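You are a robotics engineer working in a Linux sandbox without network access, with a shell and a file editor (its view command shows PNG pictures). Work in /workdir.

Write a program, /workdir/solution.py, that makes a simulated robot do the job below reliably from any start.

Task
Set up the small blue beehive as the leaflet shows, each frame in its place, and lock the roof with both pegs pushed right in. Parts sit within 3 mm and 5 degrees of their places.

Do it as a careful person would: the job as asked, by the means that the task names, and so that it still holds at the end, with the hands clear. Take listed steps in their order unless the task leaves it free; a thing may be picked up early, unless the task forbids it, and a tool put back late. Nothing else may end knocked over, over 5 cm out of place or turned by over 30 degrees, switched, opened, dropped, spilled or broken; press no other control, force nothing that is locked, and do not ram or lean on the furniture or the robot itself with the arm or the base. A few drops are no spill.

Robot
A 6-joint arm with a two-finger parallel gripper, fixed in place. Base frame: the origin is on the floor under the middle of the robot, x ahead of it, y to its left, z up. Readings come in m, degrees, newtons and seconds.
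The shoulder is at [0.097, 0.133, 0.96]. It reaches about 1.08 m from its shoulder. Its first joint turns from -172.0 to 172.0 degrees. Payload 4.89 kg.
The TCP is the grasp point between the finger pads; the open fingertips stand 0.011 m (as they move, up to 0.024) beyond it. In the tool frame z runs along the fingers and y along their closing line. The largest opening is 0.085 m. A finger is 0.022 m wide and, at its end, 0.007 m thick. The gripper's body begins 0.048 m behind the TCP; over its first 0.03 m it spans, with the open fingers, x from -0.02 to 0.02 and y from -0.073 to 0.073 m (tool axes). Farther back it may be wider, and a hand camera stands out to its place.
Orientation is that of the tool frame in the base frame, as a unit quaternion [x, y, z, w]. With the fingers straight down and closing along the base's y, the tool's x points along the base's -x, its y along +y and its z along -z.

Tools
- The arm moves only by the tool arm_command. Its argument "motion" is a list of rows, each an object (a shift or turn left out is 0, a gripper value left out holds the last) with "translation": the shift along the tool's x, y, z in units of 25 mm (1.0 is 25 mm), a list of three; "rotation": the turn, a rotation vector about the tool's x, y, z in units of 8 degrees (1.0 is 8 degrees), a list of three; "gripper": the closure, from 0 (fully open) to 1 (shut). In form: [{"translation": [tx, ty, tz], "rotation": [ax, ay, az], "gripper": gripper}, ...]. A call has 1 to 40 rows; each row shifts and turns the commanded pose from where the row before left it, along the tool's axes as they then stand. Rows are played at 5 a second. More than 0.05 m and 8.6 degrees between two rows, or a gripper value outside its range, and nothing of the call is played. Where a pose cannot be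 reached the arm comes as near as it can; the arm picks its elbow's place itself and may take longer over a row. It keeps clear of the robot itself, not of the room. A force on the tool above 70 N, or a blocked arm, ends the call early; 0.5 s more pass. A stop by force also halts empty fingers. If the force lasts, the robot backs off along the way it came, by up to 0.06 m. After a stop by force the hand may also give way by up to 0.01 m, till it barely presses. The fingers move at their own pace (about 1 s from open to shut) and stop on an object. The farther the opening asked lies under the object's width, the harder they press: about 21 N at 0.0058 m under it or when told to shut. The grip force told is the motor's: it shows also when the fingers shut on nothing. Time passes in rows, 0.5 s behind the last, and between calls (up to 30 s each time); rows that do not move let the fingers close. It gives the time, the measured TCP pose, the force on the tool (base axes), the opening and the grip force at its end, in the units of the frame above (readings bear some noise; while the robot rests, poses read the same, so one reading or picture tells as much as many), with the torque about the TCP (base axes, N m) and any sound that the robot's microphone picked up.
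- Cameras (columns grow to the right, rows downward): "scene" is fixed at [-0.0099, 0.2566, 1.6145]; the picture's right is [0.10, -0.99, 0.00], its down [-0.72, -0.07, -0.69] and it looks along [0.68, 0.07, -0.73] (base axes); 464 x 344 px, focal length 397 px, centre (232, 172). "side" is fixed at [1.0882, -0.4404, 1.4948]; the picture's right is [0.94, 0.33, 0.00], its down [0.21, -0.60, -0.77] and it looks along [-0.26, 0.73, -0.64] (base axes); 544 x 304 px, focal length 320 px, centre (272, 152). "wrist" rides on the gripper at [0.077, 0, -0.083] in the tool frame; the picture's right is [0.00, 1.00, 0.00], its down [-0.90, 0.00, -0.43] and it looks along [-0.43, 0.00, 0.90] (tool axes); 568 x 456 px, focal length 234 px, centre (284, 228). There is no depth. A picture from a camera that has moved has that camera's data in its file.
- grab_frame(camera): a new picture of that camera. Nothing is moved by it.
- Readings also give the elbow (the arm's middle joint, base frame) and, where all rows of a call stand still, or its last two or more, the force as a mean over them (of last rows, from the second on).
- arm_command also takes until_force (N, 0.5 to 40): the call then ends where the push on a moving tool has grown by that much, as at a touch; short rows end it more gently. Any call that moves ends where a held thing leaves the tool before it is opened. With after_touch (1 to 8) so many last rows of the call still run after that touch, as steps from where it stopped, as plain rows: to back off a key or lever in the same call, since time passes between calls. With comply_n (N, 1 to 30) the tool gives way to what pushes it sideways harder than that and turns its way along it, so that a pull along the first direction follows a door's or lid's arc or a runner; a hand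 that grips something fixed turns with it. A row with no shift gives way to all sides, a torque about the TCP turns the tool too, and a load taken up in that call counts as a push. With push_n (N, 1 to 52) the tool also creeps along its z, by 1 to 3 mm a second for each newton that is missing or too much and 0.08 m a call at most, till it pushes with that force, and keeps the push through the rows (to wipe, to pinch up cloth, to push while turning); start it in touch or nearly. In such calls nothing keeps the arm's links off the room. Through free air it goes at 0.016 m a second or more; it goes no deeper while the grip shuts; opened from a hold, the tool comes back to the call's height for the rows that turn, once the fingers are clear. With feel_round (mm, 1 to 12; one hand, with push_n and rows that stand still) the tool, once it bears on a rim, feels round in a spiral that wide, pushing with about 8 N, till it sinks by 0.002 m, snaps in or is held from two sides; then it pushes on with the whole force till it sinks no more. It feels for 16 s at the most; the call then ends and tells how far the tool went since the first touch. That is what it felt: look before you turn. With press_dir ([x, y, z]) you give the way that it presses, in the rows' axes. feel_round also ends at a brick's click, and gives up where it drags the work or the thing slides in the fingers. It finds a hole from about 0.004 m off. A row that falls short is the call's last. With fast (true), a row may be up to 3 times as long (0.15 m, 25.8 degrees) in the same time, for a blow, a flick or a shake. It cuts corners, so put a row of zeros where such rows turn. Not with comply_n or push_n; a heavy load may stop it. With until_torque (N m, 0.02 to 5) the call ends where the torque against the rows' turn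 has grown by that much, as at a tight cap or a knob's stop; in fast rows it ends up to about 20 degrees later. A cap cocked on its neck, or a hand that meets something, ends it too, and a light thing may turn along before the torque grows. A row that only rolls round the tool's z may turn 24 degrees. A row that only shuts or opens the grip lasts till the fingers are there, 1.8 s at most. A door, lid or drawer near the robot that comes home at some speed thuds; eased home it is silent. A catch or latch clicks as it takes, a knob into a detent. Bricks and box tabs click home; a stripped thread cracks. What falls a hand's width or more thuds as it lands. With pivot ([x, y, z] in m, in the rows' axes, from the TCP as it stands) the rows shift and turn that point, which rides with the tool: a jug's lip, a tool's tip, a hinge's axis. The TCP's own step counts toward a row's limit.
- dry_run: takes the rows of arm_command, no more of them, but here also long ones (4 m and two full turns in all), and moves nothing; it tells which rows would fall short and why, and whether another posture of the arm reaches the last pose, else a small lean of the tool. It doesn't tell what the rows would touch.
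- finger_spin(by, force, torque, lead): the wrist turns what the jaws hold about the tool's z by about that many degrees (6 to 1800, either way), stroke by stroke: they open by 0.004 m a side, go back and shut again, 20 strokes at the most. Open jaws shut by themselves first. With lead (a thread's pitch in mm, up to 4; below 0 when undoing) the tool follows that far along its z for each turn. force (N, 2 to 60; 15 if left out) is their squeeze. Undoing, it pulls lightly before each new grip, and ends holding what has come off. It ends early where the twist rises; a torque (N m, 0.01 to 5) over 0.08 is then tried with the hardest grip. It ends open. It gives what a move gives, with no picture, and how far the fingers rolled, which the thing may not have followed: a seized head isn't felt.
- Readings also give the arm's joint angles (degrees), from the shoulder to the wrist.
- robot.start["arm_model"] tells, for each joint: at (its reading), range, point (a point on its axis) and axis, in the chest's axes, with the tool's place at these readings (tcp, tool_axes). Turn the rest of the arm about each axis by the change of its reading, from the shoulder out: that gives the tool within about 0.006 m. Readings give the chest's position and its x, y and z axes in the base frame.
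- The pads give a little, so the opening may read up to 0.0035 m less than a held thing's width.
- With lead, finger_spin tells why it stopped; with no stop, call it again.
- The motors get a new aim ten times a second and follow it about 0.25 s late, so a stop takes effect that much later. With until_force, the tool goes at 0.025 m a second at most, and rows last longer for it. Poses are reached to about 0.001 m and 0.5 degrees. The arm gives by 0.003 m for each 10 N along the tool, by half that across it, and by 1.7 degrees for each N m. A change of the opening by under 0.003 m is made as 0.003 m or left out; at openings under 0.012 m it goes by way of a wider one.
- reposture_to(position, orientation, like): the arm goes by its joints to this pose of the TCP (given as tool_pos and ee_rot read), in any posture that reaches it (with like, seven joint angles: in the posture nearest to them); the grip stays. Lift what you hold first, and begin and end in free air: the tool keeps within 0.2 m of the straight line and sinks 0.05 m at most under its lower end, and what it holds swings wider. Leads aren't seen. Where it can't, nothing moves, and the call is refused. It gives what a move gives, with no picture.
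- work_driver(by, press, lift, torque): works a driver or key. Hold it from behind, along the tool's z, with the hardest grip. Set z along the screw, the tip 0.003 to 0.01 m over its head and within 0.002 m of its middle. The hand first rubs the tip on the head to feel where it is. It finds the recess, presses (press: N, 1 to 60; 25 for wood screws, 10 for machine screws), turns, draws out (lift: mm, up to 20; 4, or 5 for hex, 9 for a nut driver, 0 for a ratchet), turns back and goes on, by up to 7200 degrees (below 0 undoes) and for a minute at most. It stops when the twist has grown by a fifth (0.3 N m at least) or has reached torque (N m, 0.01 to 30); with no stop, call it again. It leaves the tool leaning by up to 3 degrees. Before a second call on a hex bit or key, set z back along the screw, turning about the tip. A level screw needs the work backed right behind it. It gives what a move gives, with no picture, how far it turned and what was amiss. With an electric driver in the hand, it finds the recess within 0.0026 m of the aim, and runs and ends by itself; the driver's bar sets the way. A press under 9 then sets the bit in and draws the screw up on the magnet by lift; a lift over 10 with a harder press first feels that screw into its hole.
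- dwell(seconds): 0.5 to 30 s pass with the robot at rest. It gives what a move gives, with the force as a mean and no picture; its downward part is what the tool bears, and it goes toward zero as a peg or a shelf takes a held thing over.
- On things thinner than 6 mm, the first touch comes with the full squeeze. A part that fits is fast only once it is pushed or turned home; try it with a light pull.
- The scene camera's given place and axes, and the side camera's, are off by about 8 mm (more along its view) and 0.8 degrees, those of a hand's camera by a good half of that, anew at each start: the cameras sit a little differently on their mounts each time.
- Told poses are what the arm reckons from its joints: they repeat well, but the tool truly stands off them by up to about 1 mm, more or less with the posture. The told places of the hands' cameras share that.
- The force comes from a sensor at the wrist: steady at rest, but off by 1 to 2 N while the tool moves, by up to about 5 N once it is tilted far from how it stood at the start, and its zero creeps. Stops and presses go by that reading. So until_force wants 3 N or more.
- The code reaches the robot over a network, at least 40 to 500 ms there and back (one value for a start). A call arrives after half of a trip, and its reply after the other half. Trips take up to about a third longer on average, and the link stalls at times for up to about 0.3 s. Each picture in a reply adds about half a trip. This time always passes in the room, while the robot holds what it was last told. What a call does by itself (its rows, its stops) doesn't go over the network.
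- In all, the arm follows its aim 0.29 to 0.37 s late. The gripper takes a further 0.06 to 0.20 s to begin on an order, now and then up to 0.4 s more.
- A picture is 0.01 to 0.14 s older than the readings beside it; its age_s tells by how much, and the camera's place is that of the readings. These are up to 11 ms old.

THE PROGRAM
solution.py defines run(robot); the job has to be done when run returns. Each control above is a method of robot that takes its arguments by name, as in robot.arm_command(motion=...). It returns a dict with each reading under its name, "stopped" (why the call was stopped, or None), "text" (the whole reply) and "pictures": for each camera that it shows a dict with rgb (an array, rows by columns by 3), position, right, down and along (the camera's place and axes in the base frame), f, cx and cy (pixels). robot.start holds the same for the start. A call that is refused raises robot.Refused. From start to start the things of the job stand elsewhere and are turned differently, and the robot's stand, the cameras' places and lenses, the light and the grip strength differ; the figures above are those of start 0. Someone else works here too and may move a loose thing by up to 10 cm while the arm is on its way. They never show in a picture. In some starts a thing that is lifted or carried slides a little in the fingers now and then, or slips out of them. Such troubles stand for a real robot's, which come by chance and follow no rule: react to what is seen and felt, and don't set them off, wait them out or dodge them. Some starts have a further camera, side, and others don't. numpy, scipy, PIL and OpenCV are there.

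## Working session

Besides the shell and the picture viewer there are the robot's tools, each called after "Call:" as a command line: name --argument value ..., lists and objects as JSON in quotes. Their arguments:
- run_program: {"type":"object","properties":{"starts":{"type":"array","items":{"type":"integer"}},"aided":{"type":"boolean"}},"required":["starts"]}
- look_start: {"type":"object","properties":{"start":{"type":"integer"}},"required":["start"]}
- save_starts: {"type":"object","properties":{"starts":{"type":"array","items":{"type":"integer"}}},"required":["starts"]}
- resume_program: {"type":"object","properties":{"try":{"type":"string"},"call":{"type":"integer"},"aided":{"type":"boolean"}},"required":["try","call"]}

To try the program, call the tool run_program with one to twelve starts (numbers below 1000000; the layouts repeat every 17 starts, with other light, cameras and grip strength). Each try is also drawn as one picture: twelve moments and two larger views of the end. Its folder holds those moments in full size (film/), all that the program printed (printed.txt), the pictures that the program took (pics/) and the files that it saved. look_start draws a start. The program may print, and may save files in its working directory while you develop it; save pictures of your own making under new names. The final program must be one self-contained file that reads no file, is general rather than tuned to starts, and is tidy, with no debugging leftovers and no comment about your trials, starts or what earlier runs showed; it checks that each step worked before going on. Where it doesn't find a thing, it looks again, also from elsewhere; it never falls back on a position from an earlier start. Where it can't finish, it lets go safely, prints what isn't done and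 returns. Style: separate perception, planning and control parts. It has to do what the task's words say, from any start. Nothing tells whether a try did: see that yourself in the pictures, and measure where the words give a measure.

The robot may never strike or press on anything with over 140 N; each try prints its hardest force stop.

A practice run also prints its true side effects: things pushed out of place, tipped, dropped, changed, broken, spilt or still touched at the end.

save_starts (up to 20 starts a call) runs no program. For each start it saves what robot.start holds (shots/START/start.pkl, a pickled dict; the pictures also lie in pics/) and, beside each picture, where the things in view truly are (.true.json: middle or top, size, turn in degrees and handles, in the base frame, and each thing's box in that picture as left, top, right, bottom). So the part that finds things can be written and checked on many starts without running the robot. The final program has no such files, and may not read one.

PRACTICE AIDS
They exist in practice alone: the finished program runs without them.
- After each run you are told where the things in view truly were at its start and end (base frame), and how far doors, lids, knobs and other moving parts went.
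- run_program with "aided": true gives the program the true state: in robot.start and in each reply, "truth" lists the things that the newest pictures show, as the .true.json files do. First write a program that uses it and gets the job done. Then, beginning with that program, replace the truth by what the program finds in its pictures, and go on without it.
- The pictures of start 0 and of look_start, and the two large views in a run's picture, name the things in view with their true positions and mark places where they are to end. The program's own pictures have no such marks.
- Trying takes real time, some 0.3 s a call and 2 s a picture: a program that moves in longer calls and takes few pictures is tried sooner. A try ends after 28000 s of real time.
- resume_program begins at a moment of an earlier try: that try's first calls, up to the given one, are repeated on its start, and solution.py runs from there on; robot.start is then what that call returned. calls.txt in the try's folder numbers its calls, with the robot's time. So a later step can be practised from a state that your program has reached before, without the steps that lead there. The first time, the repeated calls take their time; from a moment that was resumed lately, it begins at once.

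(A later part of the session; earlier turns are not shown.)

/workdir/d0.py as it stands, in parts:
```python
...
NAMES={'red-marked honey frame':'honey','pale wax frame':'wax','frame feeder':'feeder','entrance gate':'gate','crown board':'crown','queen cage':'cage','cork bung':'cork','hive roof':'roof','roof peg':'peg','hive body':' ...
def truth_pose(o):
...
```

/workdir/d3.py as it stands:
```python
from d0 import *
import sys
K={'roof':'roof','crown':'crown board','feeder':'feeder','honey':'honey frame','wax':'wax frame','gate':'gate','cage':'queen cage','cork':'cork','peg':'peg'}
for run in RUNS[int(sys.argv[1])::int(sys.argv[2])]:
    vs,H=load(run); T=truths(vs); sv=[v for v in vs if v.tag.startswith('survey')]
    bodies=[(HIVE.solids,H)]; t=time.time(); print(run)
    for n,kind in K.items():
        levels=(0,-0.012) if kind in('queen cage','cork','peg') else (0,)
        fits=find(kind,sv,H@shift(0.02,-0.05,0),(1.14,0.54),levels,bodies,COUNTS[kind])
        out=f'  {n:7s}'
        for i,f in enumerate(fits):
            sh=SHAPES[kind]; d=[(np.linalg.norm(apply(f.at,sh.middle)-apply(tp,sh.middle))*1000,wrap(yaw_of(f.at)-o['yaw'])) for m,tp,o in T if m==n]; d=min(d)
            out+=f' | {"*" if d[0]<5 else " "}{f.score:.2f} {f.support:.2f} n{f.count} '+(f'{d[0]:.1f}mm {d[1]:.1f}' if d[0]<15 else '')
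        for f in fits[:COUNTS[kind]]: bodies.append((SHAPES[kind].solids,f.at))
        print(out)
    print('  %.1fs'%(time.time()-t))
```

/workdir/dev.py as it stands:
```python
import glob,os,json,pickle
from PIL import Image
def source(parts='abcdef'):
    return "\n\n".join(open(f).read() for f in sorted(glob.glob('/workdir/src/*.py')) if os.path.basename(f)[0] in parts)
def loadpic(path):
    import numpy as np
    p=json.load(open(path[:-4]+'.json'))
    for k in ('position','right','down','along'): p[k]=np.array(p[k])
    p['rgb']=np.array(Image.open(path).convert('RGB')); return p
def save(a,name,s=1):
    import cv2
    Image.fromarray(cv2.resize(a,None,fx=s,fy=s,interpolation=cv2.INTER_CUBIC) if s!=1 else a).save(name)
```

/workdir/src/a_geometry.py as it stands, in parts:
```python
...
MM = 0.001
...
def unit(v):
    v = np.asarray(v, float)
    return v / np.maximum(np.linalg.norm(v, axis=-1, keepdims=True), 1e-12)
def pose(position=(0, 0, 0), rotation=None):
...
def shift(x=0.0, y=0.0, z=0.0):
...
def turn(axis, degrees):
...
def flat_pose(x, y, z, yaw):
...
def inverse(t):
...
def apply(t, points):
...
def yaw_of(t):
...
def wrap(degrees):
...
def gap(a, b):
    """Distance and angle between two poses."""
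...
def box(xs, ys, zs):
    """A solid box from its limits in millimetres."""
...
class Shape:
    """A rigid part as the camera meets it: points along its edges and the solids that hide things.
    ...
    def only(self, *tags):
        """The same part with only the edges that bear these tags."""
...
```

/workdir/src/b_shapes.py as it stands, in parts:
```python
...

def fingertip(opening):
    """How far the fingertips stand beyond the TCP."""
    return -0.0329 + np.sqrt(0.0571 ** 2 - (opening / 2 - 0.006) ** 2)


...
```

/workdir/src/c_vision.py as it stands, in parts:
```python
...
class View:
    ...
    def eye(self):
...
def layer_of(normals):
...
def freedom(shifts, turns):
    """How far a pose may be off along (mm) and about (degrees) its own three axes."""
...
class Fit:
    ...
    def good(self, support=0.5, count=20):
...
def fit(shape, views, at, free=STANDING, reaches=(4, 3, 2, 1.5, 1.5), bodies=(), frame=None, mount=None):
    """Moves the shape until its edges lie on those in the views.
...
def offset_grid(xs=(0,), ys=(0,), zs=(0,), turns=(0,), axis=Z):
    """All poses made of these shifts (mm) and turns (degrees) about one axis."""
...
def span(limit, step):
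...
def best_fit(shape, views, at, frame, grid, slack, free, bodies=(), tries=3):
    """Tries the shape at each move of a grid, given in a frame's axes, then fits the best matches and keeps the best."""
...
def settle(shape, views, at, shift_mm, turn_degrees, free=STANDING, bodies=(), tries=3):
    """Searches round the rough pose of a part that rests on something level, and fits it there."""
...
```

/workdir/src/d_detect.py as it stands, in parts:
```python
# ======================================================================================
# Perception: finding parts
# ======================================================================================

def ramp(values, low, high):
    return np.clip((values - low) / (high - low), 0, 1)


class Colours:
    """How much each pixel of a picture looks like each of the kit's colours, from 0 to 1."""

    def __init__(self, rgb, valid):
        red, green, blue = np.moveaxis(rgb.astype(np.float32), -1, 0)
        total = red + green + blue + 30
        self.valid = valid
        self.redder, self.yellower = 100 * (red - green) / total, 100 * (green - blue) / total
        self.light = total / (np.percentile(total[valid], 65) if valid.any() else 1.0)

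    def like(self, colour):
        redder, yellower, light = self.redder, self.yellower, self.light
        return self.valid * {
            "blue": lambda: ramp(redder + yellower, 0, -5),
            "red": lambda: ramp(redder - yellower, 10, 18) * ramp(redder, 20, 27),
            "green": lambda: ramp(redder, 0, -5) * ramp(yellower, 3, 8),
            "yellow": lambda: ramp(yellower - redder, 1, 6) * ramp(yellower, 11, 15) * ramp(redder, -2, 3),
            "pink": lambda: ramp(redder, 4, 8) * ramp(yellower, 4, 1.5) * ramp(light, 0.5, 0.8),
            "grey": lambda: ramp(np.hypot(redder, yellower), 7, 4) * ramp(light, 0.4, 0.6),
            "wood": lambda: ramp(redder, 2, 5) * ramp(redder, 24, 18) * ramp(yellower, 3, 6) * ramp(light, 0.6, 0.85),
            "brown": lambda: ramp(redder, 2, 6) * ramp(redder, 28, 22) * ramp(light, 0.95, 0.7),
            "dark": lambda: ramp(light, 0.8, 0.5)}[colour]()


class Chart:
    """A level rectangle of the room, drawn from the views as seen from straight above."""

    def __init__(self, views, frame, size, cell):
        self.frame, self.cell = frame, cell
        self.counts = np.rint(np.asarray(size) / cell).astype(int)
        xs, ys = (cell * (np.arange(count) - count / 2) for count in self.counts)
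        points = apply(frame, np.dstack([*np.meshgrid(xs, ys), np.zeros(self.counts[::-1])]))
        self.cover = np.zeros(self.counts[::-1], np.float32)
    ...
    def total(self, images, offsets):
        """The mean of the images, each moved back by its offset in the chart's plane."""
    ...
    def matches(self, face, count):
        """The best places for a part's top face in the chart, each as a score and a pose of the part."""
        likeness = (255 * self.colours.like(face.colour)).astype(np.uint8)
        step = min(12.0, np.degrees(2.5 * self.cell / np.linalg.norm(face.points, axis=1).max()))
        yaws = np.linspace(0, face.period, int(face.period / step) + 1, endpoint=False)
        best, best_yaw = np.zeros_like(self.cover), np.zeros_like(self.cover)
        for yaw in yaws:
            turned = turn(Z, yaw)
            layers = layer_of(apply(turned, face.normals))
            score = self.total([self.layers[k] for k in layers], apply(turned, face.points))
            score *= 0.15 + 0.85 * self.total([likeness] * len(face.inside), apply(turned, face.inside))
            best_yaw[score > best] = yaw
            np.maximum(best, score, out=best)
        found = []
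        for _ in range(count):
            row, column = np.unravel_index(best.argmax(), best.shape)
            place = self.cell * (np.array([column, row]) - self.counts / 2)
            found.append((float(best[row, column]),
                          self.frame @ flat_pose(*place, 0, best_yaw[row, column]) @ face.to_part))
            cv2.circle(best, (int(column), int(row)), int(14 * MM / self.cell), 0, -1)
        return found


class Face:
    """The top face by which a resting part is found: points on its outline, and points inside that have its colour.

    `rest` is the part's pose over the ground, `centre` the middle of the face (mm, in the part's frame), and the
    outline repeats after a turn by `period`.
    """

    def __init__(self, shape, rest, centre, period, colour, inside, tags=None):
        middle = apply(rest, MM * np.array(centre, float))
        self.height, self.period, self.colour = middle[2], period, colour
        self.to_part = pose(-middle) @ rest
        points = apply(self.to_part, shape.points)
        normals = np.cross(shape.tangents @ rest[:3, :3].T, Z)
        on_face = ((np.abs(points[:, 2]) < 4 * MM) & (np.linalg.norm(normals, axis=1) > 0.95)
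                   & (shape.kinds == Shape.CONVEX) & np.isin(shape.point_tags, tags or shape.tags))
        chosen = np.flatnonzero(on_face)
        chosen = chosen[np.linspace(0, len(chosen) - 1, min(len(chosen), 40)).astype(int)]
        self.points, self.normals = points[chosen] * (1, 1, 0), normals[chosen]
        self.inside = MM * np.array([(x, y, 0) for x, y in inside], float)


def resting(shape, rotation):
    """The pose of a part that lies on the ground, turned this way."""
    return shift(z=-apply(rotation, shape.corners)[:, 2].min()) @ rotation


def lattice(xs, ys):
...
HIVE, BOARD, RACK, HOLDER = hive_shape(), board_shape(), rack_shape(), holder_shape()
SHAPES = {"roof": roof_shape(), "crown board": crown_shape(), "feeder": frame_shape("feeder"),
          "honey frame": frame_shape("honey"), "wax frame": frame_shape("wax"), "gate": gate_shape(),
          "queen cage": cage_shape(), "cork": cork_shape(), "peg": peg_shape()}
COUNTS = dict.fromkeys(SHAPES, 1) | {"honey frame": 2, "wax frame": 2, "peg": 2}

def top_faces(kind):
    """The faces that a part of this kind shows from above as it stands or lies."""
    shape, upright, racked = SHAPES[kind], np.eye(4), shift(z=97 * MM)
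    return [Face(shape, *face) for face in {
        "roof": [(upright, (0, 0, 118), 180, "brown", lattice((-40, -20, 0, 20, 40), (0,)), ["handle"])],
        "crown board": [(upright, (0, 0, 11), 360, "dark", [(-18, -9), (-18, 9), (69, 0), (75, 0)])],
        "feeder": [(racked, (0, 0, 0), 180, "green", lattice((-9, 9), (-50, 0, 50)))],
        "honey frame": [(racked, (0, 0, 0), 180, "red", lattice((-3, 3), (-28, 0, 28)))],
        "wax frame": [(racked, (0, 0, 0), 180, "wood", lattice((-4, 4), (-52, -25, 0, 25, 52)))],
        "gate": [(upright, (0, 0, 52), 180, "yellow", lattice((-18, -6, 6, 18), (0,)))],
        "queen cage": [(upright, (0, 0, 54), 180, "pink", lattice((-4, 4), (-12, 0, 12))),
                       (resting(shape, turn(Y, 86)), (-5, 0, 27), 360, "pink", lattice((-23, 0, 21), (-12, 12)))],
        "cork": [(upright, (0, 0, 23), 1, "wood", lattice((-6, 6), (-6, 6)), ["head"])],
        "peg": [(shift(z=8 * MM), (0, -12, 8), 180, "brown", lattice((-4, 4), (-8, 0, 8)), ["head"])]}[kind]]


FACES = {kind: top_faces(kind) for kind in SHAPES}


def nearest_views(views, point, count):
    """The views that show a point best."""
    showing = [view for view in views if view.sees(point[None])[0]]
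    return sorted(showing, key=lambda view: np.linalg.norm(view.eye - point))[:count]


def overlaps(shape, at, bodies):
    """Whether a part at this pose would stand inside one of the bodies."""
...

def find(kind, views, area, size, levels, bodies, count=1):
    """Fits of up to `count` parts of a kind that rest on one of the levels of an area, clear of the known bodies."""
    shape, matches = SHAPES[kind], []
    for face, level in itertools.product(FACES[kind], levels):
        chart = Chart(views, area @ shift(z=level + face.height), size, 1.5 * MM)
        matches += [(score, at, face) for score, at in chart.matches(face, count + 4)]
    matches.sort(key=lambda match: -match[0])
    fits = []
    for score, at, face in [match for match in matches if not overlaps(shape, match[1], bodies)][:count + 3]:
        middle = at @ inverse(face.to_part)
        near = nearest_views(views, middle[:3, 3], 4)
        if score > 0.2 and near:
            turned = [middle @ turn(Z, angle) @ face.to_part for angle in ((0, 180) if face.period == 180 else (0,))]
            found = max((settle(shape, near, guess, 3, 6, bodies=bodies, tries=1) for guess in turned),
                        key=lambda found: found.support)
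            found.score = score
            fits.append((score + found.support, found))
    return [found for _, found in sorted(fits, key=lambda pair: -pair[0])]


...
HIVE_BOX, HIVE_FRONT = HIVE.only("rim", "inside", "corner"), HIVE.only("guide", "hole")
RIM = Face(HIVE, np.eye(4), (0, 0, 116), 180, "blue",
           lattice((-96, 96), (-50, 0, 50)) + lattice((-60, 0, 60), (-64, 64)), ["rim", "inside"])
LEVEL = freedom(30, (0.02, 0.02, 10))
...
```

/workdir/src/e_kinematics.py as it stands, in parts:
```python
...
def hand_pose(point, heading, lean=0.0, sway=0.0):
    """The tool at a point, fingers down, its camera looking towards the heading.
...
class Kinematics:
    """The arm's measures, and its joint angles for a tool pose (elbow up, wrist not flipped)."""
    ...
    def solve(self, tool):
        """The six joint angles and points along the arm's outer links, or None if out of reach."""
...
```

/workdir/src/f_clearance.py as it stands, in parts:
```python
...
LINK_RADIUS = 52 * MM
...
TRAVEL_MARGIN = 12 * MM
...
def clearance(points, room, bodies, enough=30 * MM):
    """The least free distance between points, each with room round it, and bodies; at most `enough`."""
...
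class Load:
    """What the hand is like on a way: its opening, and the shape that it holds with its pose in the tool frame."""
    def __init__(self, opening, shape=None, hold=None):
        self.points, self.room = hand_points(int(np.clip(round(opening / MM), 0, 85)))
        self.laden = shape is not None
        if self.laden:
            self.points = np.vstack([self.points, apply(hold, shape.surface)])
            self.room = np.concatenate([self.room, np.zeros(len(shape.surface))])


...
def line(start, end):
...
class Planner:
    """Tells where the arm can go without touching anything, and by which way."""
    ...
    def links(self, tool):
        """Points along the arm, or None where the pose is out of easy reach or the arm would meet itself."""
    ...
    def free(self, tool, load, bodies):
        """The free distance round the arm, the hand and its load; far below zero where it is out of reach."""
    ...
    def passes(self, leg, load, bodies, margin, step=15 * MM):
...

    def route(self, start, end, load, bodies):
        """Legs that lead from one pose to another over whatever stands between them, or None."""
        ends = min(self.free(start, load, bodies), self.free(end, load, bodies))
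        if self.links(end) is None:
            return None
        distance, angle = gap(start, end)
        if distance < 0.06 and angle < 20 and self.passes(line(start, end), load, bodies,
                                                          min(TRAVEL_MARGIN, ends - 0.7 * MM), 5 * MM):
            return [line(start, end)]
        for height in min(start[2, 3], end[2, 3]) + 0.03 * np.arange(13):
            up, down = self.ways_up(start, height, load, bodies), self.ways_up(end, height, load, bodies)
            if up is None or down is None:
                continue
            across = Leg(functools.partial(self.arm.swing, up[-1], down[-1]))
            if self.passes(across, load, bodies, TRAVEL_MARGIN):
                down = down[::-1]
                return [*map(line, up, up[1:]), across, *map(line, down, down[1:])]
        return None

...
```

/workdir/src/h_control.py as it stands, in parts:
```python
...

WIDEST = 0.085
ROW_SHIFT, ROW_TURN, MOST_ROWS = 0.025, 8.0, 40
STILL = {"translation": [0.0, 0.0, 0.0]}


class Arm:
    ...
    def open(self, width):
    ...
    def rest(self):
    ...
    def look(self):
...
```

```bash
cd /workdir && python - <<'EOF'
p='src/d_detect.py'; s=open(p).read()
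s=s.replace('''        likeness = (255 * self.colours.like(face.colour)).astype(np.uint8)
''','''        likeness = {colour: (255 * self.colours.like(colour)).astype(np.uint8) for colour in face.colours}
''')
s=s.replace('''            layers = layer_of(apply(turned, face.normals))
            score = self.total([self.layers[k] for k in layers], apply(turned, face.points))
            score *= 0.15 + 0.85 * self.total([likeness] * len(face.inside), apply(turned, face.inside))
''','''            score = np.sqrt(np.multiply(*(
                self.total([self.layers[k] for k in layer_of(apply(turned, normals))], apply(turned, points))
                for points, normals in face.sides)))
            for colour, points in face.colours.items():
                score *= 0.15 + 0.85 * self.total([likeness[colour]] * len(points), apply(turned, points))
''')
s=s.replace("np.degrees(2.5 * self.cell / np.linalg.norm(face.points, axis=1).max())","np.degrees(2.5 * self.cell / face.radius)")
old=s[s.index('class Face:'):s.index('def resting(')]
new='''class Face:
    """The top face by which a resting part is found: points on its outline, and points that have known colours.

    `rest` is the part's pose over the ground, `centre` the middle of the face (mm, in the part's frame), and the
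    outline repeats after a turn by `period`. Edges along and across count apart, so that stripes do not match.
    """

    def __init__(self, shape, rest, centre, period, tags=None, **colours):
        middle = apply(rest, MM * np.array(centre, float))
        self.height, self.period = middle[2], period
        self.to_part = pose(-middle) @ rest
        self.colours = {colour: MM * np.array([(x, y, 0) for x, y in spots]) for colour, spots in colours.items()}
        points = apply(self.to_part, shape.points)
        normals = np.cross(shape.tangents @ rest[:3, :3].T, Z)
        on_face = ((np.abs(points[:, 2]) < 4 * MM) & (np.linalg.norm(normals, axis=1) > 0.95)
                   & (shape.kinds == Shape.CONVEX) & np.isin(shape.point_tags, tags or shape.tags))
        self.radius = np.linalg.norm(points[on_face], axis=1).max()
        self.sides = []
        for across in (False, True):
            chosen = np.flatnonzero(on_face & ((np.abs(normals[:, 0]) > np.abs(normals[:, 1])) == across))
            chosen = chosen[np.linspace(0, len(chosen) - 1, min(len(chosen), 20)).astype(int)]
            self.sides.append((points[chosen] * (1, 1, 0), normals[chosen]))


'''
s=s.replace(old,new)
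old=s[s.index('def top_faces('):s.index('FACES = ')]
new='''def top_faces(kind):
    """The faces that a part of this kind shows from above as it stands or lies."""
    shape, upright, racked = SHAPES[kind], np.eye(4), shift(z=97 * MM)
    face = functools.partial(Face, shape)
    if kind == "roof":
        return [face(upright, (0, 0, 118), 180, ["handle"], brown=lattice((-40, -20, 0, 20, 40), (0,)),
                     grey=lattice((-60, 0, 60), (-35, 35)))]
    if kind == "crown board":
        return [face(upright, (0, 0, 11), 360, dark=[(-18, -9), (-18, 9), (69, 0), (75, 0)])]
    if kind == "feeder":
        return [face(racked, (0, 0, 0), 180, green=lattice((-9, 9), (-50, 0, 50)))]
    if kind == "honey frame":
        return [face(racked, (0, 0, 0), 180, red=lattice((-3, 3), (-28, 0, 28)))]
    if kind == "wax frame":
        return [face(racked, (0, 0, 0), 180, wood=lattice((-4, 4), (-52, -25, 0, 25, 52)))]
    if kind == "gate":
        return [face(upright, (0, 0, 52), 180, yellow=lattice((-18, -6, 6, 18), (0,)))]
    if kind == "queen cage":
        return [face(upright, (0, 0, 54), 180, pink=lattice((-4, 4), (-12, 0, 12))),
                face(resting(shape, turn(Y, 86)), (-5, 0, 27), 180, pink=lattice((-23, 0, 23), (-12, 12)))]
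    if kind == "cork":
        return [face(upright, (0, 0, 23), 1, ["head"], wood=lattice((-6, 6), (-6, 6)))]
    return [face(shift(z=8 * MM), (0, -12, 8), 180, ["head"], brown=lattice((-4, 4), (-8, 0, 8)))]


'''
s=s.replace(old,new)
s=s.replace('''RIM = Face(HIVE, np.eye(4), (0, 0, 116), 180, "blue",
           lattice((-96, 96), (-50, 0, 50)) + lattice((-60, 0, 60), (-64, 64)), ["rim", "inside"])''','''RIM = Face(HIVE, np.eye(4), (0, 0, 116), 180, ["rim", "inside"],
           blue=lattice((-96, 96), (-50, 0, 50)) + lattice((-60, 0, 60), (-64, 64)))''')
s=s.replace("fits.append((score + found.support, found))","fits.append((score + found.support * found.count / (found.count + 30), found))")
open(p,'w').write(s)
EOF
sed -i "s/K={'roof':'roof','crown':'crown board','feeder':'feeder','honey':'honey frame'/K={'roof':'roof','crown':'crown board','honey':'honey frame','feeder':'feeder'/; s/for i,f in enumerate(fits):/for i,f in enumerate(fits[:COUNTS[kind]+1]):/" d3.py
export OMP_NUM_THREADS=1 OPENBLAS_NUM_THREADS=1; python d3.py 0 2 > v/a.txt & python d3.py 1 2 > v/b.txt; wait; cat v/a.txt v/b.txt | grep -v start | sort -s -k1,1 | grep -E "roof|wax|cage|peg|cork"
```

```text
  cage    | *0.74 0.77 n637 1.2mm -179.7 |  0.44 0.59 n637 12.1mm 179.9
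  cage    | *0.71 0.78 n618 0.6mm 0.2 |  0.29 0.36 n519 14.9mm 85.2
  cage    | *0.71 0.75 n597 1.0mm 0.5 |  0.52 0.48 n592 12.8mm 0.9
  cage    | *0.78 0.77 n598 0.6mm 179.5 |  0.56 0.53 n621 14.1mm 2.6
  cage    | *0.76 0.78 n483 1.0mm 178.7 |  0.56 0.37 n461 12.4mm 173.0
  cage    | *0.68 0.65 n505 0.6mm -0.4 |  0.59 0.46 n501 13.1mm -178.0
  cage    | *0.59 0.80 n550 0.7mm -179.5 |  0.36 0.39 n588 12.8mm 177.5
  cage    | *0.73 0.76 n552 0.7mm 0.8 |  0.58 0.46 n549 12.4mm 0.3
  cage    | *0.65 0.81 n579 0.4mm -179.3 |  0.38 0.42 n546 13.5mm -179.3
  cork    | *0.64 0.84 n290 0.4mm -154.2 |  0.49 0.42 n290 12.2mm -139.5
  cork    | *0.63 0.88 n292 0.5mm -122.2 |  0.48 0.34 n293 12.1mm -124.7
  cork    | *0.65 0.80 n292 0.9mm -137.7 |  0.44 0.77 n22 
  cork    | *0.58 0.75 n290 0.6mm 120.5 |  0.48 0.42 n290 11.6mm 100.8
  cork    | *0.64 0.88 n290 0.5mm 46.3 |  0.50 0.41 n291 12.1mm 62.6
  cork    | *0.58 0.78 n289 0.8mm 170.5 |  0.42 0.41 n288 12.1mm 177.2
  cork    | *0.49 0.68 n290 0.6mm 97.8 |  0.36 0.47 n64 
  cork    | *0.56 0.85 n289 1.2mm -48.3 |  0.47 0.39 n290 12.5mm -42.5
  cork    | *0.60 0.83 n292 0.3mm 158.7 |  0.43 1.00 n23 
  peg     | *0.68 0.77 n536 0.5mm 0.3 | *0.61 0.80 n470 0.9mm -0.1 |  0.51 0.48 n232 
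  peg     | *0.70 0.86 n511 1.4mm 0.0 | *0.66 0.74 n531 0.9mm 1.4 |  0.46 0.46 n511 13.1mm 1.8
  peg     | *0.66 0.69 n481 1.0mm 1.1 | *0.54 0.76 n502 0.7mm 0.2 |  0.53 0.44 n264 
  peg     | *0.68 0.79 n504 0.6mm 0.2 | *0.57 0.84 n505 1.0mm -0.7 |  0.47 0.47 n225 
  peg     | *0.65 0.76 n534 1.1mm 0.4 | *0.63 0.72 n486 0.7mm 0.2 |  0.52 0.39 n228 
  peg     | *0.73 0.81 n461 0.8mm 0.4 | *0.72 0.78 n506 0.6mm 0.4 |  0.46 0.46 n236 
  peg     | *0.59 0.91 n470 1.4mm -2.6 | *0.56 0.78 n522 1.1mm -1.2 |  0.42 0.60 n124 
  peg     | *0.60 0.88 n505 1.9mm 0.2 | *0.55 0.80 n468 1.3mm 0.6 |  0.48 0.52 n230 
  peg     | *0.66 0.80 n513 0.6mm 0.7 | *0.60 0.74 n491 0.9mm -1.2 |  0.41 0.42 n526 12.6mm -6.5
  roof    | *0.70 0.86 n1144 0.3mm -179.6 |  0.30 0.48 n914 
  roof    |  0.28 0.59 n450 7.0mm -0.2
  roof    | *0.72 0.88 n1166 1.3mm -0.5 |  0.25 0.56 n1127 9.3mm -0.2
  roof    | *0.79 0.94 n1073 1.0mm -0.3 |  0.64 0.28 n1091 12.2mm 0.3
  roof    | *0.59 0.91 n1229 0.6mm 0.3 |  0.26 0.22 n1282 11.3mm 5.9
  roof    | *0.73 0.81 n818 0.5mm -0.2 |  0.31 0.41 n869 
  roof    | *0.49 0.99 n253 1.1mm 179.7 |  0.60 0.24 n335 11.0mm 7.8
  roof    |  0.26 0.54 n978  |  0.22 0.13 n735 
  roof    | *0.58 0.86 n1175 1.2mm -0.3 |  0.31 0.16 n838 
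  wax     | *0.79 0.66 n511 0.8mm 0.3 | *0.78 0.68 n390 0.7mm 0.1
  wax     | *0.75 0.77 n494 0.4mm -0.1 | *0.76 0.67 n492 0.5mm 0.1 |  0.47 0.42 n216 
  wax     | *0.76 0.70 n392 0.9mm 0.0 | *0.71 0.63 n511 0.8mm 0.1
  wax     | *0.74 0.70 n404 1.2mm -0.1 | *0.76 0.56 n576 1.1mm -0.1 |  0.55 0.41 n218 
  wax     | *0.76 0.70 n378 1.4mm 0.1 | *0.74 0.62 n385 0.9mm -0.0 |  0.48 0.51 n506 8.3mm 0.1
  wax     | *0.77 0.70 n403 1.0mm 0.1 | *0.75 0.63 n521 0.9mm 0.2 |  0.55 0.31 n216 
  wax     | *0.75 0.74 n572 0.5mm -0.0 | *0.74 0.59 n626 0.4mm -0.1 |  0.46 0.55 n588 11.8mm -0.1
  wax     | *0.77 0.69 n398 1.2mm 0.1 | *0.76 0.63 n512 1.2mm 0.3 |  0.47 0.26 n222 
  wax     | *0.80 0.64 n520 0.7mm 0.2 | *0.76 0.66 n400 1.4mm 0.1 |  0.58 0.53 n94 
```

```bash
cd /workdir && python - <<'EOF'
p='src/d_detect.py'; s=open(p).read()
old=s[s.index('def find(kind'):s.index('# ======================================================================================\n# Perception: the hive')]
new='''def borne(point, bodies):
    """Whether something lies right under a point."""
    return any(solid.distance(apply(inverse(at), [point - 3 * MM * Z]))[0] < 0
               for solids, at in bodies for solid in solids)


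def find(kind, views, area, size, levels, bodies, count):
    """Poses of up to `count` parts of a kind that rest on one of the levels of an area, clear of the known bodies."""
    shape, matches = SHAPES[kind], []
    for face, level in itertools.product(FACES[kind], levels):
        chart = Chart(views, area @ shift(z=level + face.height), size, 1.5 * MM)
        for score, at in chart.matches(face, count + 4):
            top = at @ inverse(face.to_part)
            if score > 0.3 and borne(top[:3, 3] - face.height * Z, bodies) and not overlaps(shape, at, bodies):
                matches.append((score, top, face))
    fits = []
    for score, top, face in sorted(matches, key=lambda match: -match[0])[:count + 3]:
        near = nearest_views(views, top[:3, 3], 4)
        for angle in (0, 180)[:2 if face.period == 180 else 1] if near else ():
            found = settle(shape, near, top @ turn(Z, angle) @ face.to_part, 3, 6, bodies=bodies, tries=1)
            if found.good(0.55, 50):
                fits.append((score + found.support * found.count / (found.count + 30), found.at))
    poses = []
    for _, at in sorted(fits, key=lambda pair: -pair[0]):
        if len(poses) < count and not overlaps(shape, at, [(shape.solids, other) for other in poses]):
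            poses.append(at)
    return poses


'''
s=s.replace(old,new)
s+='''

# ======================================================================================
# Perception: what stands where
# ======================================================================================

RESTING = freedom((30, 30, 0.8), (0.1, 0.1, 20))
TILTED = freedom((30, 30, 6), (5, 5, 20))
HELD = freedom((6, 0.4, 6), (1.5, 8, 2))
TABLE_TOP = -12 * MM
TABLE = [box((-900, 900), (-500, 900), (-100, -12))]
LEAFLET = [box((-900, 900), (255, 900), (-12, 275))]
ROOF_FRONT = SHAPES["roof"].only("front")


class Thing:
    """A part of the kit, or a stand. While it sits in another thing or in the hand, it moves with that."""

    def __init__(self, kind, shape, at):
        self.kind, self.shape = kind, shape
        self.base, self.local = None, at

    @property
    def at(self):
        return self.local if self.base is None else self.base.at @ self.local

    @at.setter
    def at(self, at):
        self.local = at if self.base is None else inverse(self.base.at) @ at

    @property
    def middle(self):
        return apply(self.at, self.shape.middle)

    def attach(self, base):
        at, self.base = self.at, base
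        self.at = at


def levelled(at):
    return flat_pose(*at[:3, 3], yaw_of(at))


class Scene:
    """What is known to stand on the table. `bench` is the frame of the hive as it was first found."""

    def __init__(self, hive):
        self.hive = Thing("hive", HIVE, hive)
        self.bench = hive
        self.things = [self.hive]

    def bodies(self, *without):
        return [(TABLE, self.bench), (LEAFLET, self.bench)] + [
            (thing.shape.solids, thing.at) for thing in self.things if thing not in without]

    def occluders(self, *without):
        return self.bodies(*without)[2:]

    def blanket(self, height):
        """A body that covers the whole table up to a height, for ways that must clear things not yet seen."""
        return [box((-900, 900), (-500, 900), (-100, height / MM))], self.bench

    def parts(self, kind):
        return [thing for thing in self.things if thing.kind == kind]

    def missing(self):
        return [kind for kind, count in COUNTS.items() if len(self.parts(kind)) < count]

    def add_board(self, views):
        found = settle(BOARD, views, self.bench @ shift(y=-55 * MM), 40, 4, bodies=self.occluders())
        self.things.append(Thing("board", BOARD, found.at))

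    def add_parts(self, views, middle, size):
        """Looks for every missing part in an area of the table, and for the stands that new parts stand in."""
        area = self.bench @ shift(*apply(inverse(self.bench), middle)[:2])
        for kind in self.missing():
            for at in find(kind, views, area, size, (0.0, TABLE_TOP), self.bodies()[:1] + self.occluders(),
                           COUNTS[kind] - len(self.parts(kind))):
                self.things.append(Thing(kind, SHAPES[kind], at))
        for frame in self.parts("feeder")[:0 if self.parts("rack") else 1]:
            self.add_stand("rack", RACK, views, [frame.at @ shift(x * MM, 0, -97 * MM) for x in span(92, 46)])
        for gate in self.parts("gate")[:0 if self.parts("holder") else 1]:
            self.add_stand("holder", HOLDER, views, [gate.at, gate.at @ turn(Z, 180)])

    def add_stand(self, kind, shape, views, guesses):
        near = nearest_views(views, guesses[0][:3, 3] + 0.05 * Z, 4) or views
        found = max((settle(shape, near, at, 4, 2, bodies=self.occluders(), tries=1) for at in guesses),
                    key=lambda found: found.support)
        self.things.append(Thing(kind, shape, found.at))

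    def track(self, thing, views, reach=6, turn_degrees=5):
        """Fits a resting thing near where it was last seen. Tells whether it is there; None if it is out of sight."""
        bodies = self.occluders(thing)
        at = levelled(thing.at) if thing is self.hive else thing.at
        found = fit(thing.shape, views, at, RESTING, bodies=bodies)
        if found.count < 20:
            return None
        if found.support < 0.75 or np.linalg.norm(found.at[:3, 3] - at[:3, 3]) > 1.5 * MM:
            found = max(found, settle(thing.shape, views, at, reach, turn_degrees, RESTING, bodies),
                        key=lambda other: other.support)
        if found.support < 0.7 and thing is not self.hive:
            tilted = fit(thing.shape, views, found.at, TILTED, (6, 5, 4, 3, 2, 1.5, 1.5), bodies)
            found = tilted if tilted.support > found.support + 0.12 else found
        if found.good(0.5):
            thing.at = found.at
        return found.good(0.5)

    def track_held(self, thing, view):
        """Fits the part in the hand, which may have slid or swung between the pads. Tells whether it was seen."""
        pads = view.tool @ shift(z=fingertip(view.opening) - 6 * MM)
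        found = fit(thing.shape, [view], thing.at, HELD, frame=pads)
        if found.support < 0.8 or gap(found.at, thing.at)[0] > 1.5 * MM:
            grid = offset_grid(span(12, 1.5), zs=span(12, 1.5), turns=span(20, 2.5), axis=Y)
            slid = best_fit(thing.shape, [view], thing.at, pads, grid, 2, HELD, tries=4)
            found = slid if slid.support > found.support + 0.03 else found
        if found.good(0.5):
            thing.at = found.at
        return found.good(0.5)
'''
open(p,'w').write(s)

p='src/f_clearance.py'; s=open(p).read()
s=s.replace('''    def route(self, start, end, load, bodies):
        """Legs that lead from one pose to another over whatever stands between them, or None."""''','''    def route(self, start, end, load, bodies, beneath=()):
        """Legs that lead from one pose to another over the bodies, and on the way across over those beneath; or None."""''')
s=s.replace("if self.passes(across, load, bodies, TRAVEL_MARGIN):","if self.passes(across, load, [*bodies, *beneath], TRAVEL_MARGIN):")
s=s.replace("        self.laden = shape is not None\n        if self.laden:\n","        if shape is not None:\n")
open(p,'w').write(s)
EOF
cat > src/g_grips.py <<'EOF'
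# ======================================================================================
# Planning: the leaflet's steps, and grips for them
# ======================================================================================

STANDOFF = 0.07


class Step:
    """A part's place in the thing that takes it (mm), the way it goes in, and how far before it to stop and look."""

    def __init__(self, name, kind, site, place, stops, way=-Z, drops=False):
        self.name, self.kind, self.site, self.drops = name, kind, site, drops
        self.place, self.way, self.stops = pose(MM * np.array(place, float)), way, MM * np.array(stops)
        self.part = None

    def before(self, distance):
        """The part's pose in its site, this far before its place."""
        return pose(-distance * self.way) @ self.place


def leaflet():
    frames = [("honey frame", 1), ("honey frame", 4), ("wax frame", 2), ("wax frame", 3), ("feeder", 5)]
    return [Step("gate in its guides", "gate", "hive", (0, -72, 12), (36,)),
            *(Step(f"{kind} in slot {slot}", kind, "hive", (36 * (slot - 3), 0, 110), (105, 26), drops=True)
              for kind, slot in frames),
            Step("crown board on the hive", "crown board", "hive", (0, 0, 111), (70, 14)),
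            Step("cork in the round hole", "cork", "crown board", (72, 0, 2), (45, 17)),
            Step("queen cage in the slot", "queen cage", "crown board", (-18, 0, -31), (75, 49)),
            Step("roof on the hive", "roof", "hive", (0, 0, 74), (85,)),
            Step("left peg in", "peg", "roof", (-54, -74.5, 12), (60, 27), Y),
            Step("right peg in", "peg", "roof", (54, -74.5, 12), (60, 27), Y)]


class Grip:
    """A way to hold a part: its width there, and the middle of the fingertips' edge (mm, in the part's frame)."""

    def __init__(self, width, tips, heading, lean=0.0, cost=0.0):
        self.width, self.cost = width * MM, cost
        self.tips = hand_pose(MM * np.array(tips, float), heading, lean)
        self.tool = self.tips @ shift(z=-fingertip(self.width))

    def swayed(self, degrees):
        """The tool's pose when it is tipped sideways about the pads; the part rights itself as it is lifted."""
        return self.tips @ shift(z=-6 * MM) @ turn(X, degrees) @ shift(z=6 * MM - fingertip(self.width))


def grip_over(width, x, y, lowest, heading, lean=0.0, cost=0.0):
    """A grip whose pads are centred over a spot and reach down to a height."""
    back = 5 * np.tan(np.radians(lean))
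    return Grip(width, (x + back * np.cos(np.radians(heading)), y + back * np.sin(np.radians(heading)),
                        lowest + 11 * abs(np.sin(np.radians(lean)))), heading, lean, cost + abs(lean) / 20)


def grips(kind):
    """The ways to hold a part of this kind."""
    if kind == "gate":
        return [Grip(48, (0, 3 - 11 * np.cos(np.radians(lean)), 32 + 11 * np.sin(np.radians(lean))), 90, lean,
                     abs(lean - 20) / 10) for lean in (15, 20, 25)]
    if kind == "crown board":
        return [grip_over(20, 23, 0, 14, heading, lean, 2 * abs(np.cos(np.radians(heading))))
                for heading in range(0, 360, 30) for lean in (0, 10)]
    if kind == "cork":
        return [grip_over(28, 0, 0, 11.5, heading, lean, abs(heading - 90) / 90)
                for heading in (30, 60, 90, 120, 150) for lean in (0, 10)]
    if kind == "queen cage":
        upright = [grip_over(width, 0, 0, 44, heading, lean)
                   for width, heading in ((16, 90), (16, 270), (36, 0), (36, 180)) for lean in (0, 10, 20)]
        lying = [Grip(36, (-1.5 * np.cos(np.radians(heading)), 0, 46.5), heading, lean, 3)
                 for heading in (0, 180) for lean in (45, -45)]
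        return upright + lying
    if kind == "roof":
        return [grip_over(14, 0, 0, 102, heading, lean) for heading in (0, 180) for lean in (0, 10, -10, 20, -20)]
    if kind == "peg":
        return [Grip(16, (0, -3.5 - 11 * np.cos(np.radians(lean)), -6.5 + 11 * np.sin(np.radians(lean))), 90, lean,
                     abs(lean - 25) / 10) for lean in (20, 25, 30)]
    return [grip_over(22, 0, 0, -8, 90, lean) for lean in (0, 10)]


def symmetries(kind):
    """The turns after which a part looks and fits the same."""
    if kind == "cork":
        return [turn(Z, angle) for angle in range(0, 360, 15)]
    if kind == "peg":
        return [turn(Y, angle) for angle in range(0, 360, 90)]
    return [turn(Z, angle) for angle in ((0,) if kind in ("roof", "crown board") else (0, 180))]


class Transfer:
    """How to take a part: the turn that renames its sides, the grip, and the hand's sway and opening as it comes."""

    def __init__(self, symmetry, grip, sway, opening, cost):
        self.symmetry, self.grip, self.opening, self.cost = symmetry, grip, opening, cost
        self.tool = grip.swayed(sway)


class Handling:
    """Chooses grips that suit both where a part lies and where it is to go."""

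    def __init__(self, planner):
        self.planner = planner

    def strain(self, tool):
        """A cost for poses near the ends of the arm's range."""
        (_, _, bend, _, _, roll), _ = self.planner.arm.solve(tool)
        return (roll / 150) ** 4 + 2 * ramp(bend, 35, 14)

    def standoff(self, tool, load, bodies, distance=STANDOFF):
        """A pose from which the hand gets to this one in a straight line, or None."""
        margin = min(3 * MM, self.planner.free(tool, load, bodies) - 0.7 * MM)
        back = -tool[:3, 2]
        inward = -unit((tool[:3, 3] - self.planner.arm.foot) * (1, 1, 0))
        slide = tool[:3, 0] * (inward @ tool[:3, 0])
        for way, share in itertools.product((back, Z, unit(back + 0.4 * slide)), (1.0, 0.6)):
            start = pose(share * distance * way) @ tool
            if self.planner.passes(line(tool, start), load, bodies, margin, 7 * MM):
                return start
        return None

    def release_gap(self, grip, goal, way, bodies):
        """How far before its goal a part has to be let go for the opening fingers to stay clear; None if too far."""
        load = Load(grip.width + 4 * MM)
        for distance in MM * np.arange(0, 19):
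            if self.planner.free(pose(-distance * way) @ goal @ grip.tool, load, bodies) >= 0.8 * MM:
                return distance
        return None

    def takings(self, part, choices, bodies):
        """All ways to take a part with these grips, each given with a cost, the best first."""
        options = []
        for (grip, cost), symmetry, sway in itertools.product(choices, symmetries(part.kind), (0, 6, -6, 12, -12)):
            tool = part.at @ symmetry @ grip.swayed(sway)
            if tool[2, 2] < -0.55 and self.planner.links(tool) is not None:
                cost += grip.cost + self.strain(tool) + abs(sway) / 2
                options += [Transfer(symmetry, grip, sway, min(WIDEST, grip.width + spare * MM), cost + more)
                            for spare, more in ((14, 0), (9, 0.5), (6, 1.5))]
        for option in sorted(options, key=lambda option: option.cost):
            tool, load = part.at @ option.symmetry @ option.tool, Load(option.opening)
            if self.planner.free(tool, load, bodies) >= 0.8 * MM and self.standoff(tool, load, bodies) is not None:
                yield option

    def placings(self, kind, step, site, bodies):
        """The grips with which a part can be brought to its place, each with a cost."""
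        choices = []
        for grip in grips(kind):
            goal, first = site @ step.place, site @ step.before(step.stops[0]) @ grip.tool
            if self.planner.links(goal @ grip.tool) is not None and self.planner.links(first) is not None:
                early = self.release_gap(grip, goal, site[:3, :3] @ step.way, bodies)
                if early is not None:
                    choices.append((grip, self.strain(goal @ grip.tool) + early / (5 * MM)))
        return choices
EOF
python - <<'EOF'
p='/workdir/src/h_control.py'; s=open(p).read()
s=s.replace("WIDEST = 0.085\n","")
open(p,'w').write(s)
p='/workdir/src/b_shapes.py'; s=open(p).read()
s=s.replace('''def fingertip(opening):''','''WIDEST = 0.085


def fingertip(opening):''')
open(p,'w').write(s)
EOF
cat > g1.py <<'EOF'
from d0 import *
exec(source('efg'))
LAY={};START={}
for k in range(17):
    d={}
    for f in sorted(glob.glob(f'shots/{k}/pics/*.true.json')):
        t=json.load(open(f)); t=t if isinstance(t,list) else t.get('things',t)
        for o in t: d[(o['name'],tuple(o['centre']))]=o
    LAY[k]=list(d.values()); START[k]=pickle.load(open(f'shots/{k}/start.pkl','rb'))
K={'roof':'roof','crown':'crown board','feeder':'feeder','honey':'honey frame','wax':'wax frame','gate':'gate','cage':'queen cage','cork':'cork','peg':'peg'}
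def scene_of(k):
    g=[o for o in LAY[k] if o['name']=='entrance gate'][0]['centre']
    H=flat_pose(g[0]-0.124,g[1]+0.298,0.752,-45)@shift(0,0.0165,0)
    sc=Scene(H); sc.things.append(Thing('board',BOARD,H@shift(y=-0.0547)))
    for o in LAY[k]:
        n=NAMES.get(o['name'])
        if n in K:
            at=truth_pose(o)
            if n=='cage' and o['tilt']>40:
                at=flat_pose(*o['centre'][:2],0.740,o['yaw']+180)@resting(SHAPES['queen cage'],turn(Y,86)); at[:2,3]+=np.array(o['centre'][:2])-apply(at,(0,0,0.027))[:2]
            sc.things.append(Thing(K[n],SHAPES[K[n]],at))
    sc.things.append(Thing('rack',RACK,sc.parts('feeder')[0].at@shift(z=-0.097)))
    sc.things.append(Thing('holder',HOLDER,sc.parts('gate')[0].at))
    return sc
if __name__=='__main__':
  for k in range(17):
    sc=scene_of(k); pl=Planner(START[k]); hd=Handling(pl); out=f'{k:2d}'; t=time.time()
    for st in leaflet():
        site=sc.parts(st.site)[0]; c=[p for p in sc.parts(st.kind) if p.base is None]
        if not c: out+=f' | {st.kind[:4]} unseen'; continue
        part=c[0]
        ch=hd.placings(st.kind,st,site.at,sc.bodies(part))
        o=next(hd.takings(part,ch,sc.bodies(part)),None)
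        if o is None: out+=f' | {st.kind[:4]} NONE({len(ch)})'
        else:
            e=hd.release_gap(o.grip,site.at@st.place,site.at[:3,:3]@st.way,sc.bodies(part))
            out+=f' | {st.kind[:4]} {o.cost:.1f} e{e*1000:.0f}'
        part.at=site.at@st.place; part.attach(site)
    print(out,'%.1fs'%(time.time()-t))
EOF
python g1.py
```

```text
 0 | gate 0.0 e0 | hone 3.0 e15 | hone 0.0 e0 | wax  0.6 e3 | wax  0.6 e3 | feed 3.0 e15 | crow 0.0 e0 | cork 0.0 e0 | quee NONE(16) | roof 0.5 e0 | peg NONE(1) | peg NONE(2) 1.6s
 1 | gate 0.0 e0 | hone 3.0 e15 | hone 0.0 e0 | wax  0.6 e3 | wax  0.6 e3 | feed 3.0 e15 | crow 0.0 e0 | cork 0.0 e0 | quee NONE(16) | roof 1.4 e0 | peg NONE(1) | peg 0.7 e0 1.2s
 2 | gate 0.0 e0 | hone 3.0 e15 | hone 0.0 e0 | wax  0.6 e3 | wax  0.6 e3 | feed 3.0 e15 | crow 0.0 e0 | cork 0.0 e0 | quee 0.0 e0 | roof 0.9 e0 | peg NONE(1) | peg 0.2 e0 1.2s
 3 | gate 0.5 e0 | hone 3.0 e15 | hone 0.0 e0 | wax  0.6 e3 | wax  0.6 e3 | feed 3.0 e15 | crow 0.0 e0 | cork 0.0 e0 | quee 0.0 e0 | roof 0.1 e0 | peg NONE(1) | peg NONE(2) 1.3s
 4 | gate 0.0 e0 | hone 3.0 e15 | hone 0.0 e0 | wax  0.6 e3 | wax  0.6 e3 | feed 3.0 e15 | crow 0.0 e0 | cork 0.0 e0 | quee 0.5 e0 | roof 1.1 e0 | peg NONE(2) | peg 1.0 e0 1.3s
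 5 | gate 0.0 e0 | hone 3.0 e15 | hone 0.0 e0 | wax  0.6 e3 | wax  0.6 e3 | feed 3.0 e15 | crow 1.1 e0 | cork 0.0 e0 | quee 0.0 e0 | roof 1.5 e0 | peg NONE(1) | peg NONE(2) 1.3s
 6 | gate 0.0 e0 | hone 3.0 e15 | hone 0.0 e0 | wax  0.6 e3 | wax  0.6 e3 | feed 3.0 e15 | crow 1.0 e0 | cork 0.0 e0 | quee 0.0 e0 | roof 0.4 e0 | peg NONE(1) | peg NONE(2) 1.2s
 7 | gate 0.5 e0 | hone 3.0 e15 | hone 0.0 e0 | wax  0.6 e3 | wax  0.6 e3 | feed 3.0 e15 | crow 0.0 e0 | cork 0.0 e0 | quee 0.0 e0 | roof 0.2 e0 | peg NONE(1) | peg NONE(1) 1.2s
 8 | gate 0.5 e0 | hone 3.0 e15 | hone 0.0 e0 | wax  0.6 e3 | wax  0.6 e3 | feed 3.0 e15 | crow 0.0 e0 | cork 0.0 e0 | quee 0.0 e0 | roof 0.1 e0 | peg NONE(1) | peg 1.6 e3 1.2s
 9 | gate 0.0 e0 | hone 3.0 e15 | hone 0.0 e0 | wax  0.6 e3 | wax  0.6 e3 | feed 3.0 e15 | crow 0.0 e0 | cork 0.0 e0 | quee 0.1 e0 | roof 1.4 e0 | peg NONE(1) | peg NONE(2) 1.3s
10 | gate 0.5 e0 | hone 3.0 e15 | hone 0.0 e0 | wax  0.6 e3 | wax  0.6 e3 | feed 3.0 e15 | crow 0.0 e0 | cork 0.0 e0 | quee 0.0 e0 | roof 0.1 e0 | peg NONE(0) | peg NONE(1) 1.2s
11 | gate 0.0 e0 | hone 3.0 e15 | hone 0.0 e0 | wax  0.6 e3 | wax  0.6 e3 | feed 3.0 e15 | crow 1.5 e0 | cork 0.0 e0 | quee 7.8 e4 | roof 1.3 e0 | peg 1.2 e3 | peg 1.1 e3 1.2s
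12 | gate 0.5 e0 | hone 3.0 e15 | hone 0.0 e0 | wax  0.6 e3 | wax  0.6 e3 | feed 3.0 e15 | crow 0.0 e0 | cork 0.0 e0 | quee 0.0 e0 | roof 0.1 e0 | peg NONE(0) | peg NONE(1) 1.2s
13 | gate 0.0 e0 | hone 3.0 e15 | hone 0.0 e0 | wax  0.6 e3 | wax  0.6 e3 | feed 3.0 e15 | crow 0.7 e0 | cork 0.0 e0 | quee 0.0 e0 | roof 0.3 e0 | peg NONE(1) | peg NONE(1) 1.1s
14 | gate 0.0 e0 | hone 3.0 e15 | hone 0.0 e0 | wax  0.6 e3 | wax  0.6 e3 | feed 3.0 e15 | crow 0.0 e0 | cork 0.0 e0 | quee 0.1 e0 | roof 0.8 e0 | peg 1.1 e3 | peg NONE(2) 1.5s
15 | gate 0.0 e0 | hone 3.0 e15 | hone 0.0 e0 | wax  0.6 e3 | wax  0.6 e3 | feed 3.0 e15 | crow 0.0 e0 | cork 0.0 e0 | quee 0.0 e0 | roof 0.9 e0 | peg NONE(1) | peg 0.1 e0 1.2s
16 | gate 0.0 e0 | hone 3.0 e15 | hone 0.0 e0 | wax  0.6 e3 | wax  0.6 e3 | feed 3.0 e15 | crow 0.0 e0 | cork 0.0 e0 | quee 0.0 e0 | roof 5.3 e0 | peg NONE(2) | peg 0.0 e0 1.3s
```

```bash
cd /workdir && cat > g2.py <<'EOF'
from g1 import *
def why(pl,tool,load,sc,part):
    s=pl.arm.solve(tool)
    if s is None: return 'reach'
    if pl.links(tool) is None: return 'lim'+str(s[0].round())
    r=[]
    for name,b in zip(['table','leaf']+[t.kind for t in sc.things if t is not part],sc.bodies(part)):
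        a=clearance(apply(tool,load.points),load.room,[b]); l=clearance(s[1],LINK_RADIUS,[b])
        if a<0.0012: 
            d=np.min([so.distance(apply(inverse(b[1])@tool,load.points))-load.room for so in b[0]],0); r.append(f'{name} {a*1000:.1f} at {(load.points[d.argmin()]*1000).round()}')
        if l<0.001: r.append(f'{name} link {l*1000:.0f}')
    return r or 'ok'
for k in (0,3,10,12):
    sc=scene_of(k); pl=Planner(START[k]); hd=Handling(pl)
    for st in leaflet():
        site=sc.parts(st.site)[0]; part=[p for p in sc.parts(st.kind) if p.base is None][0]
        if st.kind=='peg':
            for g in grips('peg'):
                print(k,st.name,'place',why(pl,site.at@st.place@g.tool,Load(0.02),sc,part),'| pick',why(pl,part.at@g.tool,Load(0.025),sc,part), round(wrap(yaw_of(part.at)+45)))
        part.at=site.at@st.place; part.attach(site)
EOF
python g2.py
```

```text
0 left peg in place ['roof 0.7 at [-16. -23. -41.]'] | pick ['roof -31.7 at [   0.    0. -120.]'] -76
0 left peg in place ok | pick lim[ 21.  35. 115. 166. 109.  49.] -76
0 left peg in place lim[ 15.  26. 119. 171.  75. -27.] | pick lim[ 22.  36. 116. 171. 114.  49.] -76
0 right peg in place ['roof 0.7 at [-16. -23. -41.]'] | pick ['roof -12.9 at [   0.    0. -100.]'] 124
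0 right peg in place ok | pick ['roof -5.3 at [   0.    0. -100.]'] 124
0 right peg in place ok | pick ok 124
3 left peg in place ['roof 0.7 at [-16. -23. -41.]'] | pick ['roof -11.0 at [   0.    0. -100.]'] 74
3 left peg in place lim[ 11.   9. 141. 171.  76. -31.] | pick ['roof -1.7 at [   0.    0. -100.]'] 74
3 left peg in place lim[  9.  10. 144. 179.  73. -32.] | pick ok 74
3 right peg in place ['roof 0.7 at [-16. -23. -41.]'] | pick lim[-19.  23. 133. 165.  72. -62.] 0
3 right peg in place ok | pick lim[-21.  24. 135. 170.  67. -64.] 0
3 right peg in place lim[ -4.  13. 138. 172.  68. -45.] | pick lim[-24.  25. 137. 174.  62. -66.] 0
10 left peg in place lim[ 27.   8. 139. 166.  84. -17.] | pick ['roof -31.7 at [   0.    0. -120.]'] -92
10 left peg in place lim[ 26.   9. 142. 175.  82. -18.] | pick lim[ 25.  23. 136. 167. 114.  70.] -92
10 left peg in place lim[ 24.  10. 145. 184.  80. -18.] | pick lim[ 27.  25. 136. 170. 119.  72.] -92
10 right peg in place ['roof 0.7 at [-16. -23. -41.]'] | pick ['hive -5.1 at [ 92. -46. -76.]', 'roof -9.4 at [  92.  -46. -112.]', 'roof link -1'] -171
10 right peg in place lim[ 10.   9. 140. 170.  76. -32.] | pick ['hive -7.0 at [ 92. -46. -76.]', 'roof -10.6 at [  92.  -46. -112.]', 'roof link -3'] -171
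10 right peg in place lim[  8.  10. 144. 179.  73. -33.] | pick ['hive -9.3 at [ 60. -46. -76.]', 'roof -10.5 at [ 14. -61. -88.]', 'roof link -6'] -171
12 left peg in place lim[ 27.   8. 139. 166.  84. -17.] | pick ['roof -12.9 at [   0.    0. -100.]'] 79
12 left peg in place lim[ 26.   9. 142. 175.  82. -18.] | pick ['roof -4.6 at [   0.    0. -100.]'] 79
12 left peg in place lim[ 24.  10. 145. 184.  80. -18.] | pick ok 79
12 right peg in place ['roof 0.7 at [-16. -23. -41.]'] | pick lim[-12.  19. 143. 174.  73. -55.] 0
12 right peg in place lim[ 10.   9. 140. 170.  76. -32.] | pick lim[-15.  21. 146. 180.  69. -57.] 0
12 right peg in place lim[  8.  10. 144. 179.  73. -33.] | pick lim[-18.  23. 149. 186.  64. -59.] 0
```

```bash
cd /workdir && python -c "
from g1 import *
m=START[0]['arm_model']
for k in m: print(k,np.array(m[k]).round(3).tolist())
k=Kinematics(START[0]); print(k.__dict__)
for i in range(17):
    k=Kinematics(START[i]); H=scene_of(i).hive.at; print(i,apply(inverse(H),k.foot).round(3),end='; ')
"; grep -h "joint angles" -r runs/00[3-7]*/printed.txt | head -3; ls runs/005_start10 runs/006_start10
```

```text
at [-15.71, 1.2, 0.0, 95.41, 96.62, 89.99, -15.78]
range [[-170.0, 170.0], [-95.0, 112.0], [0.0, 0.0], [2.0, 164.0], [-66.0, 273.0], [-170.0, 170.0], [-175.0, 175.0]]
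point [[0.06, 0.0, 0.0], [0.097, 0.133, 0.0], [0.097, 0.133, 0.0], [0.07, 0.004, 0.425], [0.445, -0.101, 0.38], [0.48, 0.021, 0.38], [0.576, -0.006, 0.28]]
axis [[0.0, 0.0, 1.0], [0.271, 0.963, 0.0], [0.0, 0.0, 0.0], [0.271, 0.963, 0.0], [-0.271, -0.963, 0.0], [-0.963, 0.271, -0.0], [0.0, 0.0, -1.0]]
joint angles: [-0.3, 51.8, 0.0, 76.2, 193.7, 36.9, 160.3]
dict_keys(['stopped', 'text', 'clock', 'tool_pos', 'ee_rot', 'force', 'moment', 'gripper_width', 'gripper_force', 'joint angles', 'elbow', "joints allow a turn about the tool's z of", 'chest position', 'chest axes', 'pictures'])
joint angles: [30.6, -8.7, 0.0, 110.8, 102.2, 89.8, 30.6]
runs/005_start10:
calls.txt
film
film.png
pics
printed.txt
solution.py

runs/006_start10:
calls.txt
film
film.png
pics
printed.txt
solution.pyTraceback (most recent call last):
  File "<string>", line 4, in <module>
    for k in m: print(k,np.array(m[k]).round(3).tolist())
                        ~~~~~~~~~~~~~~~~~~~~^^^
numpy._core._exceptions._UFuncOutputCastingError: Cannot cast ufunc 'multiply' output from dtype('float64') to dtype('bool') with casting rule 'same_kind'
```

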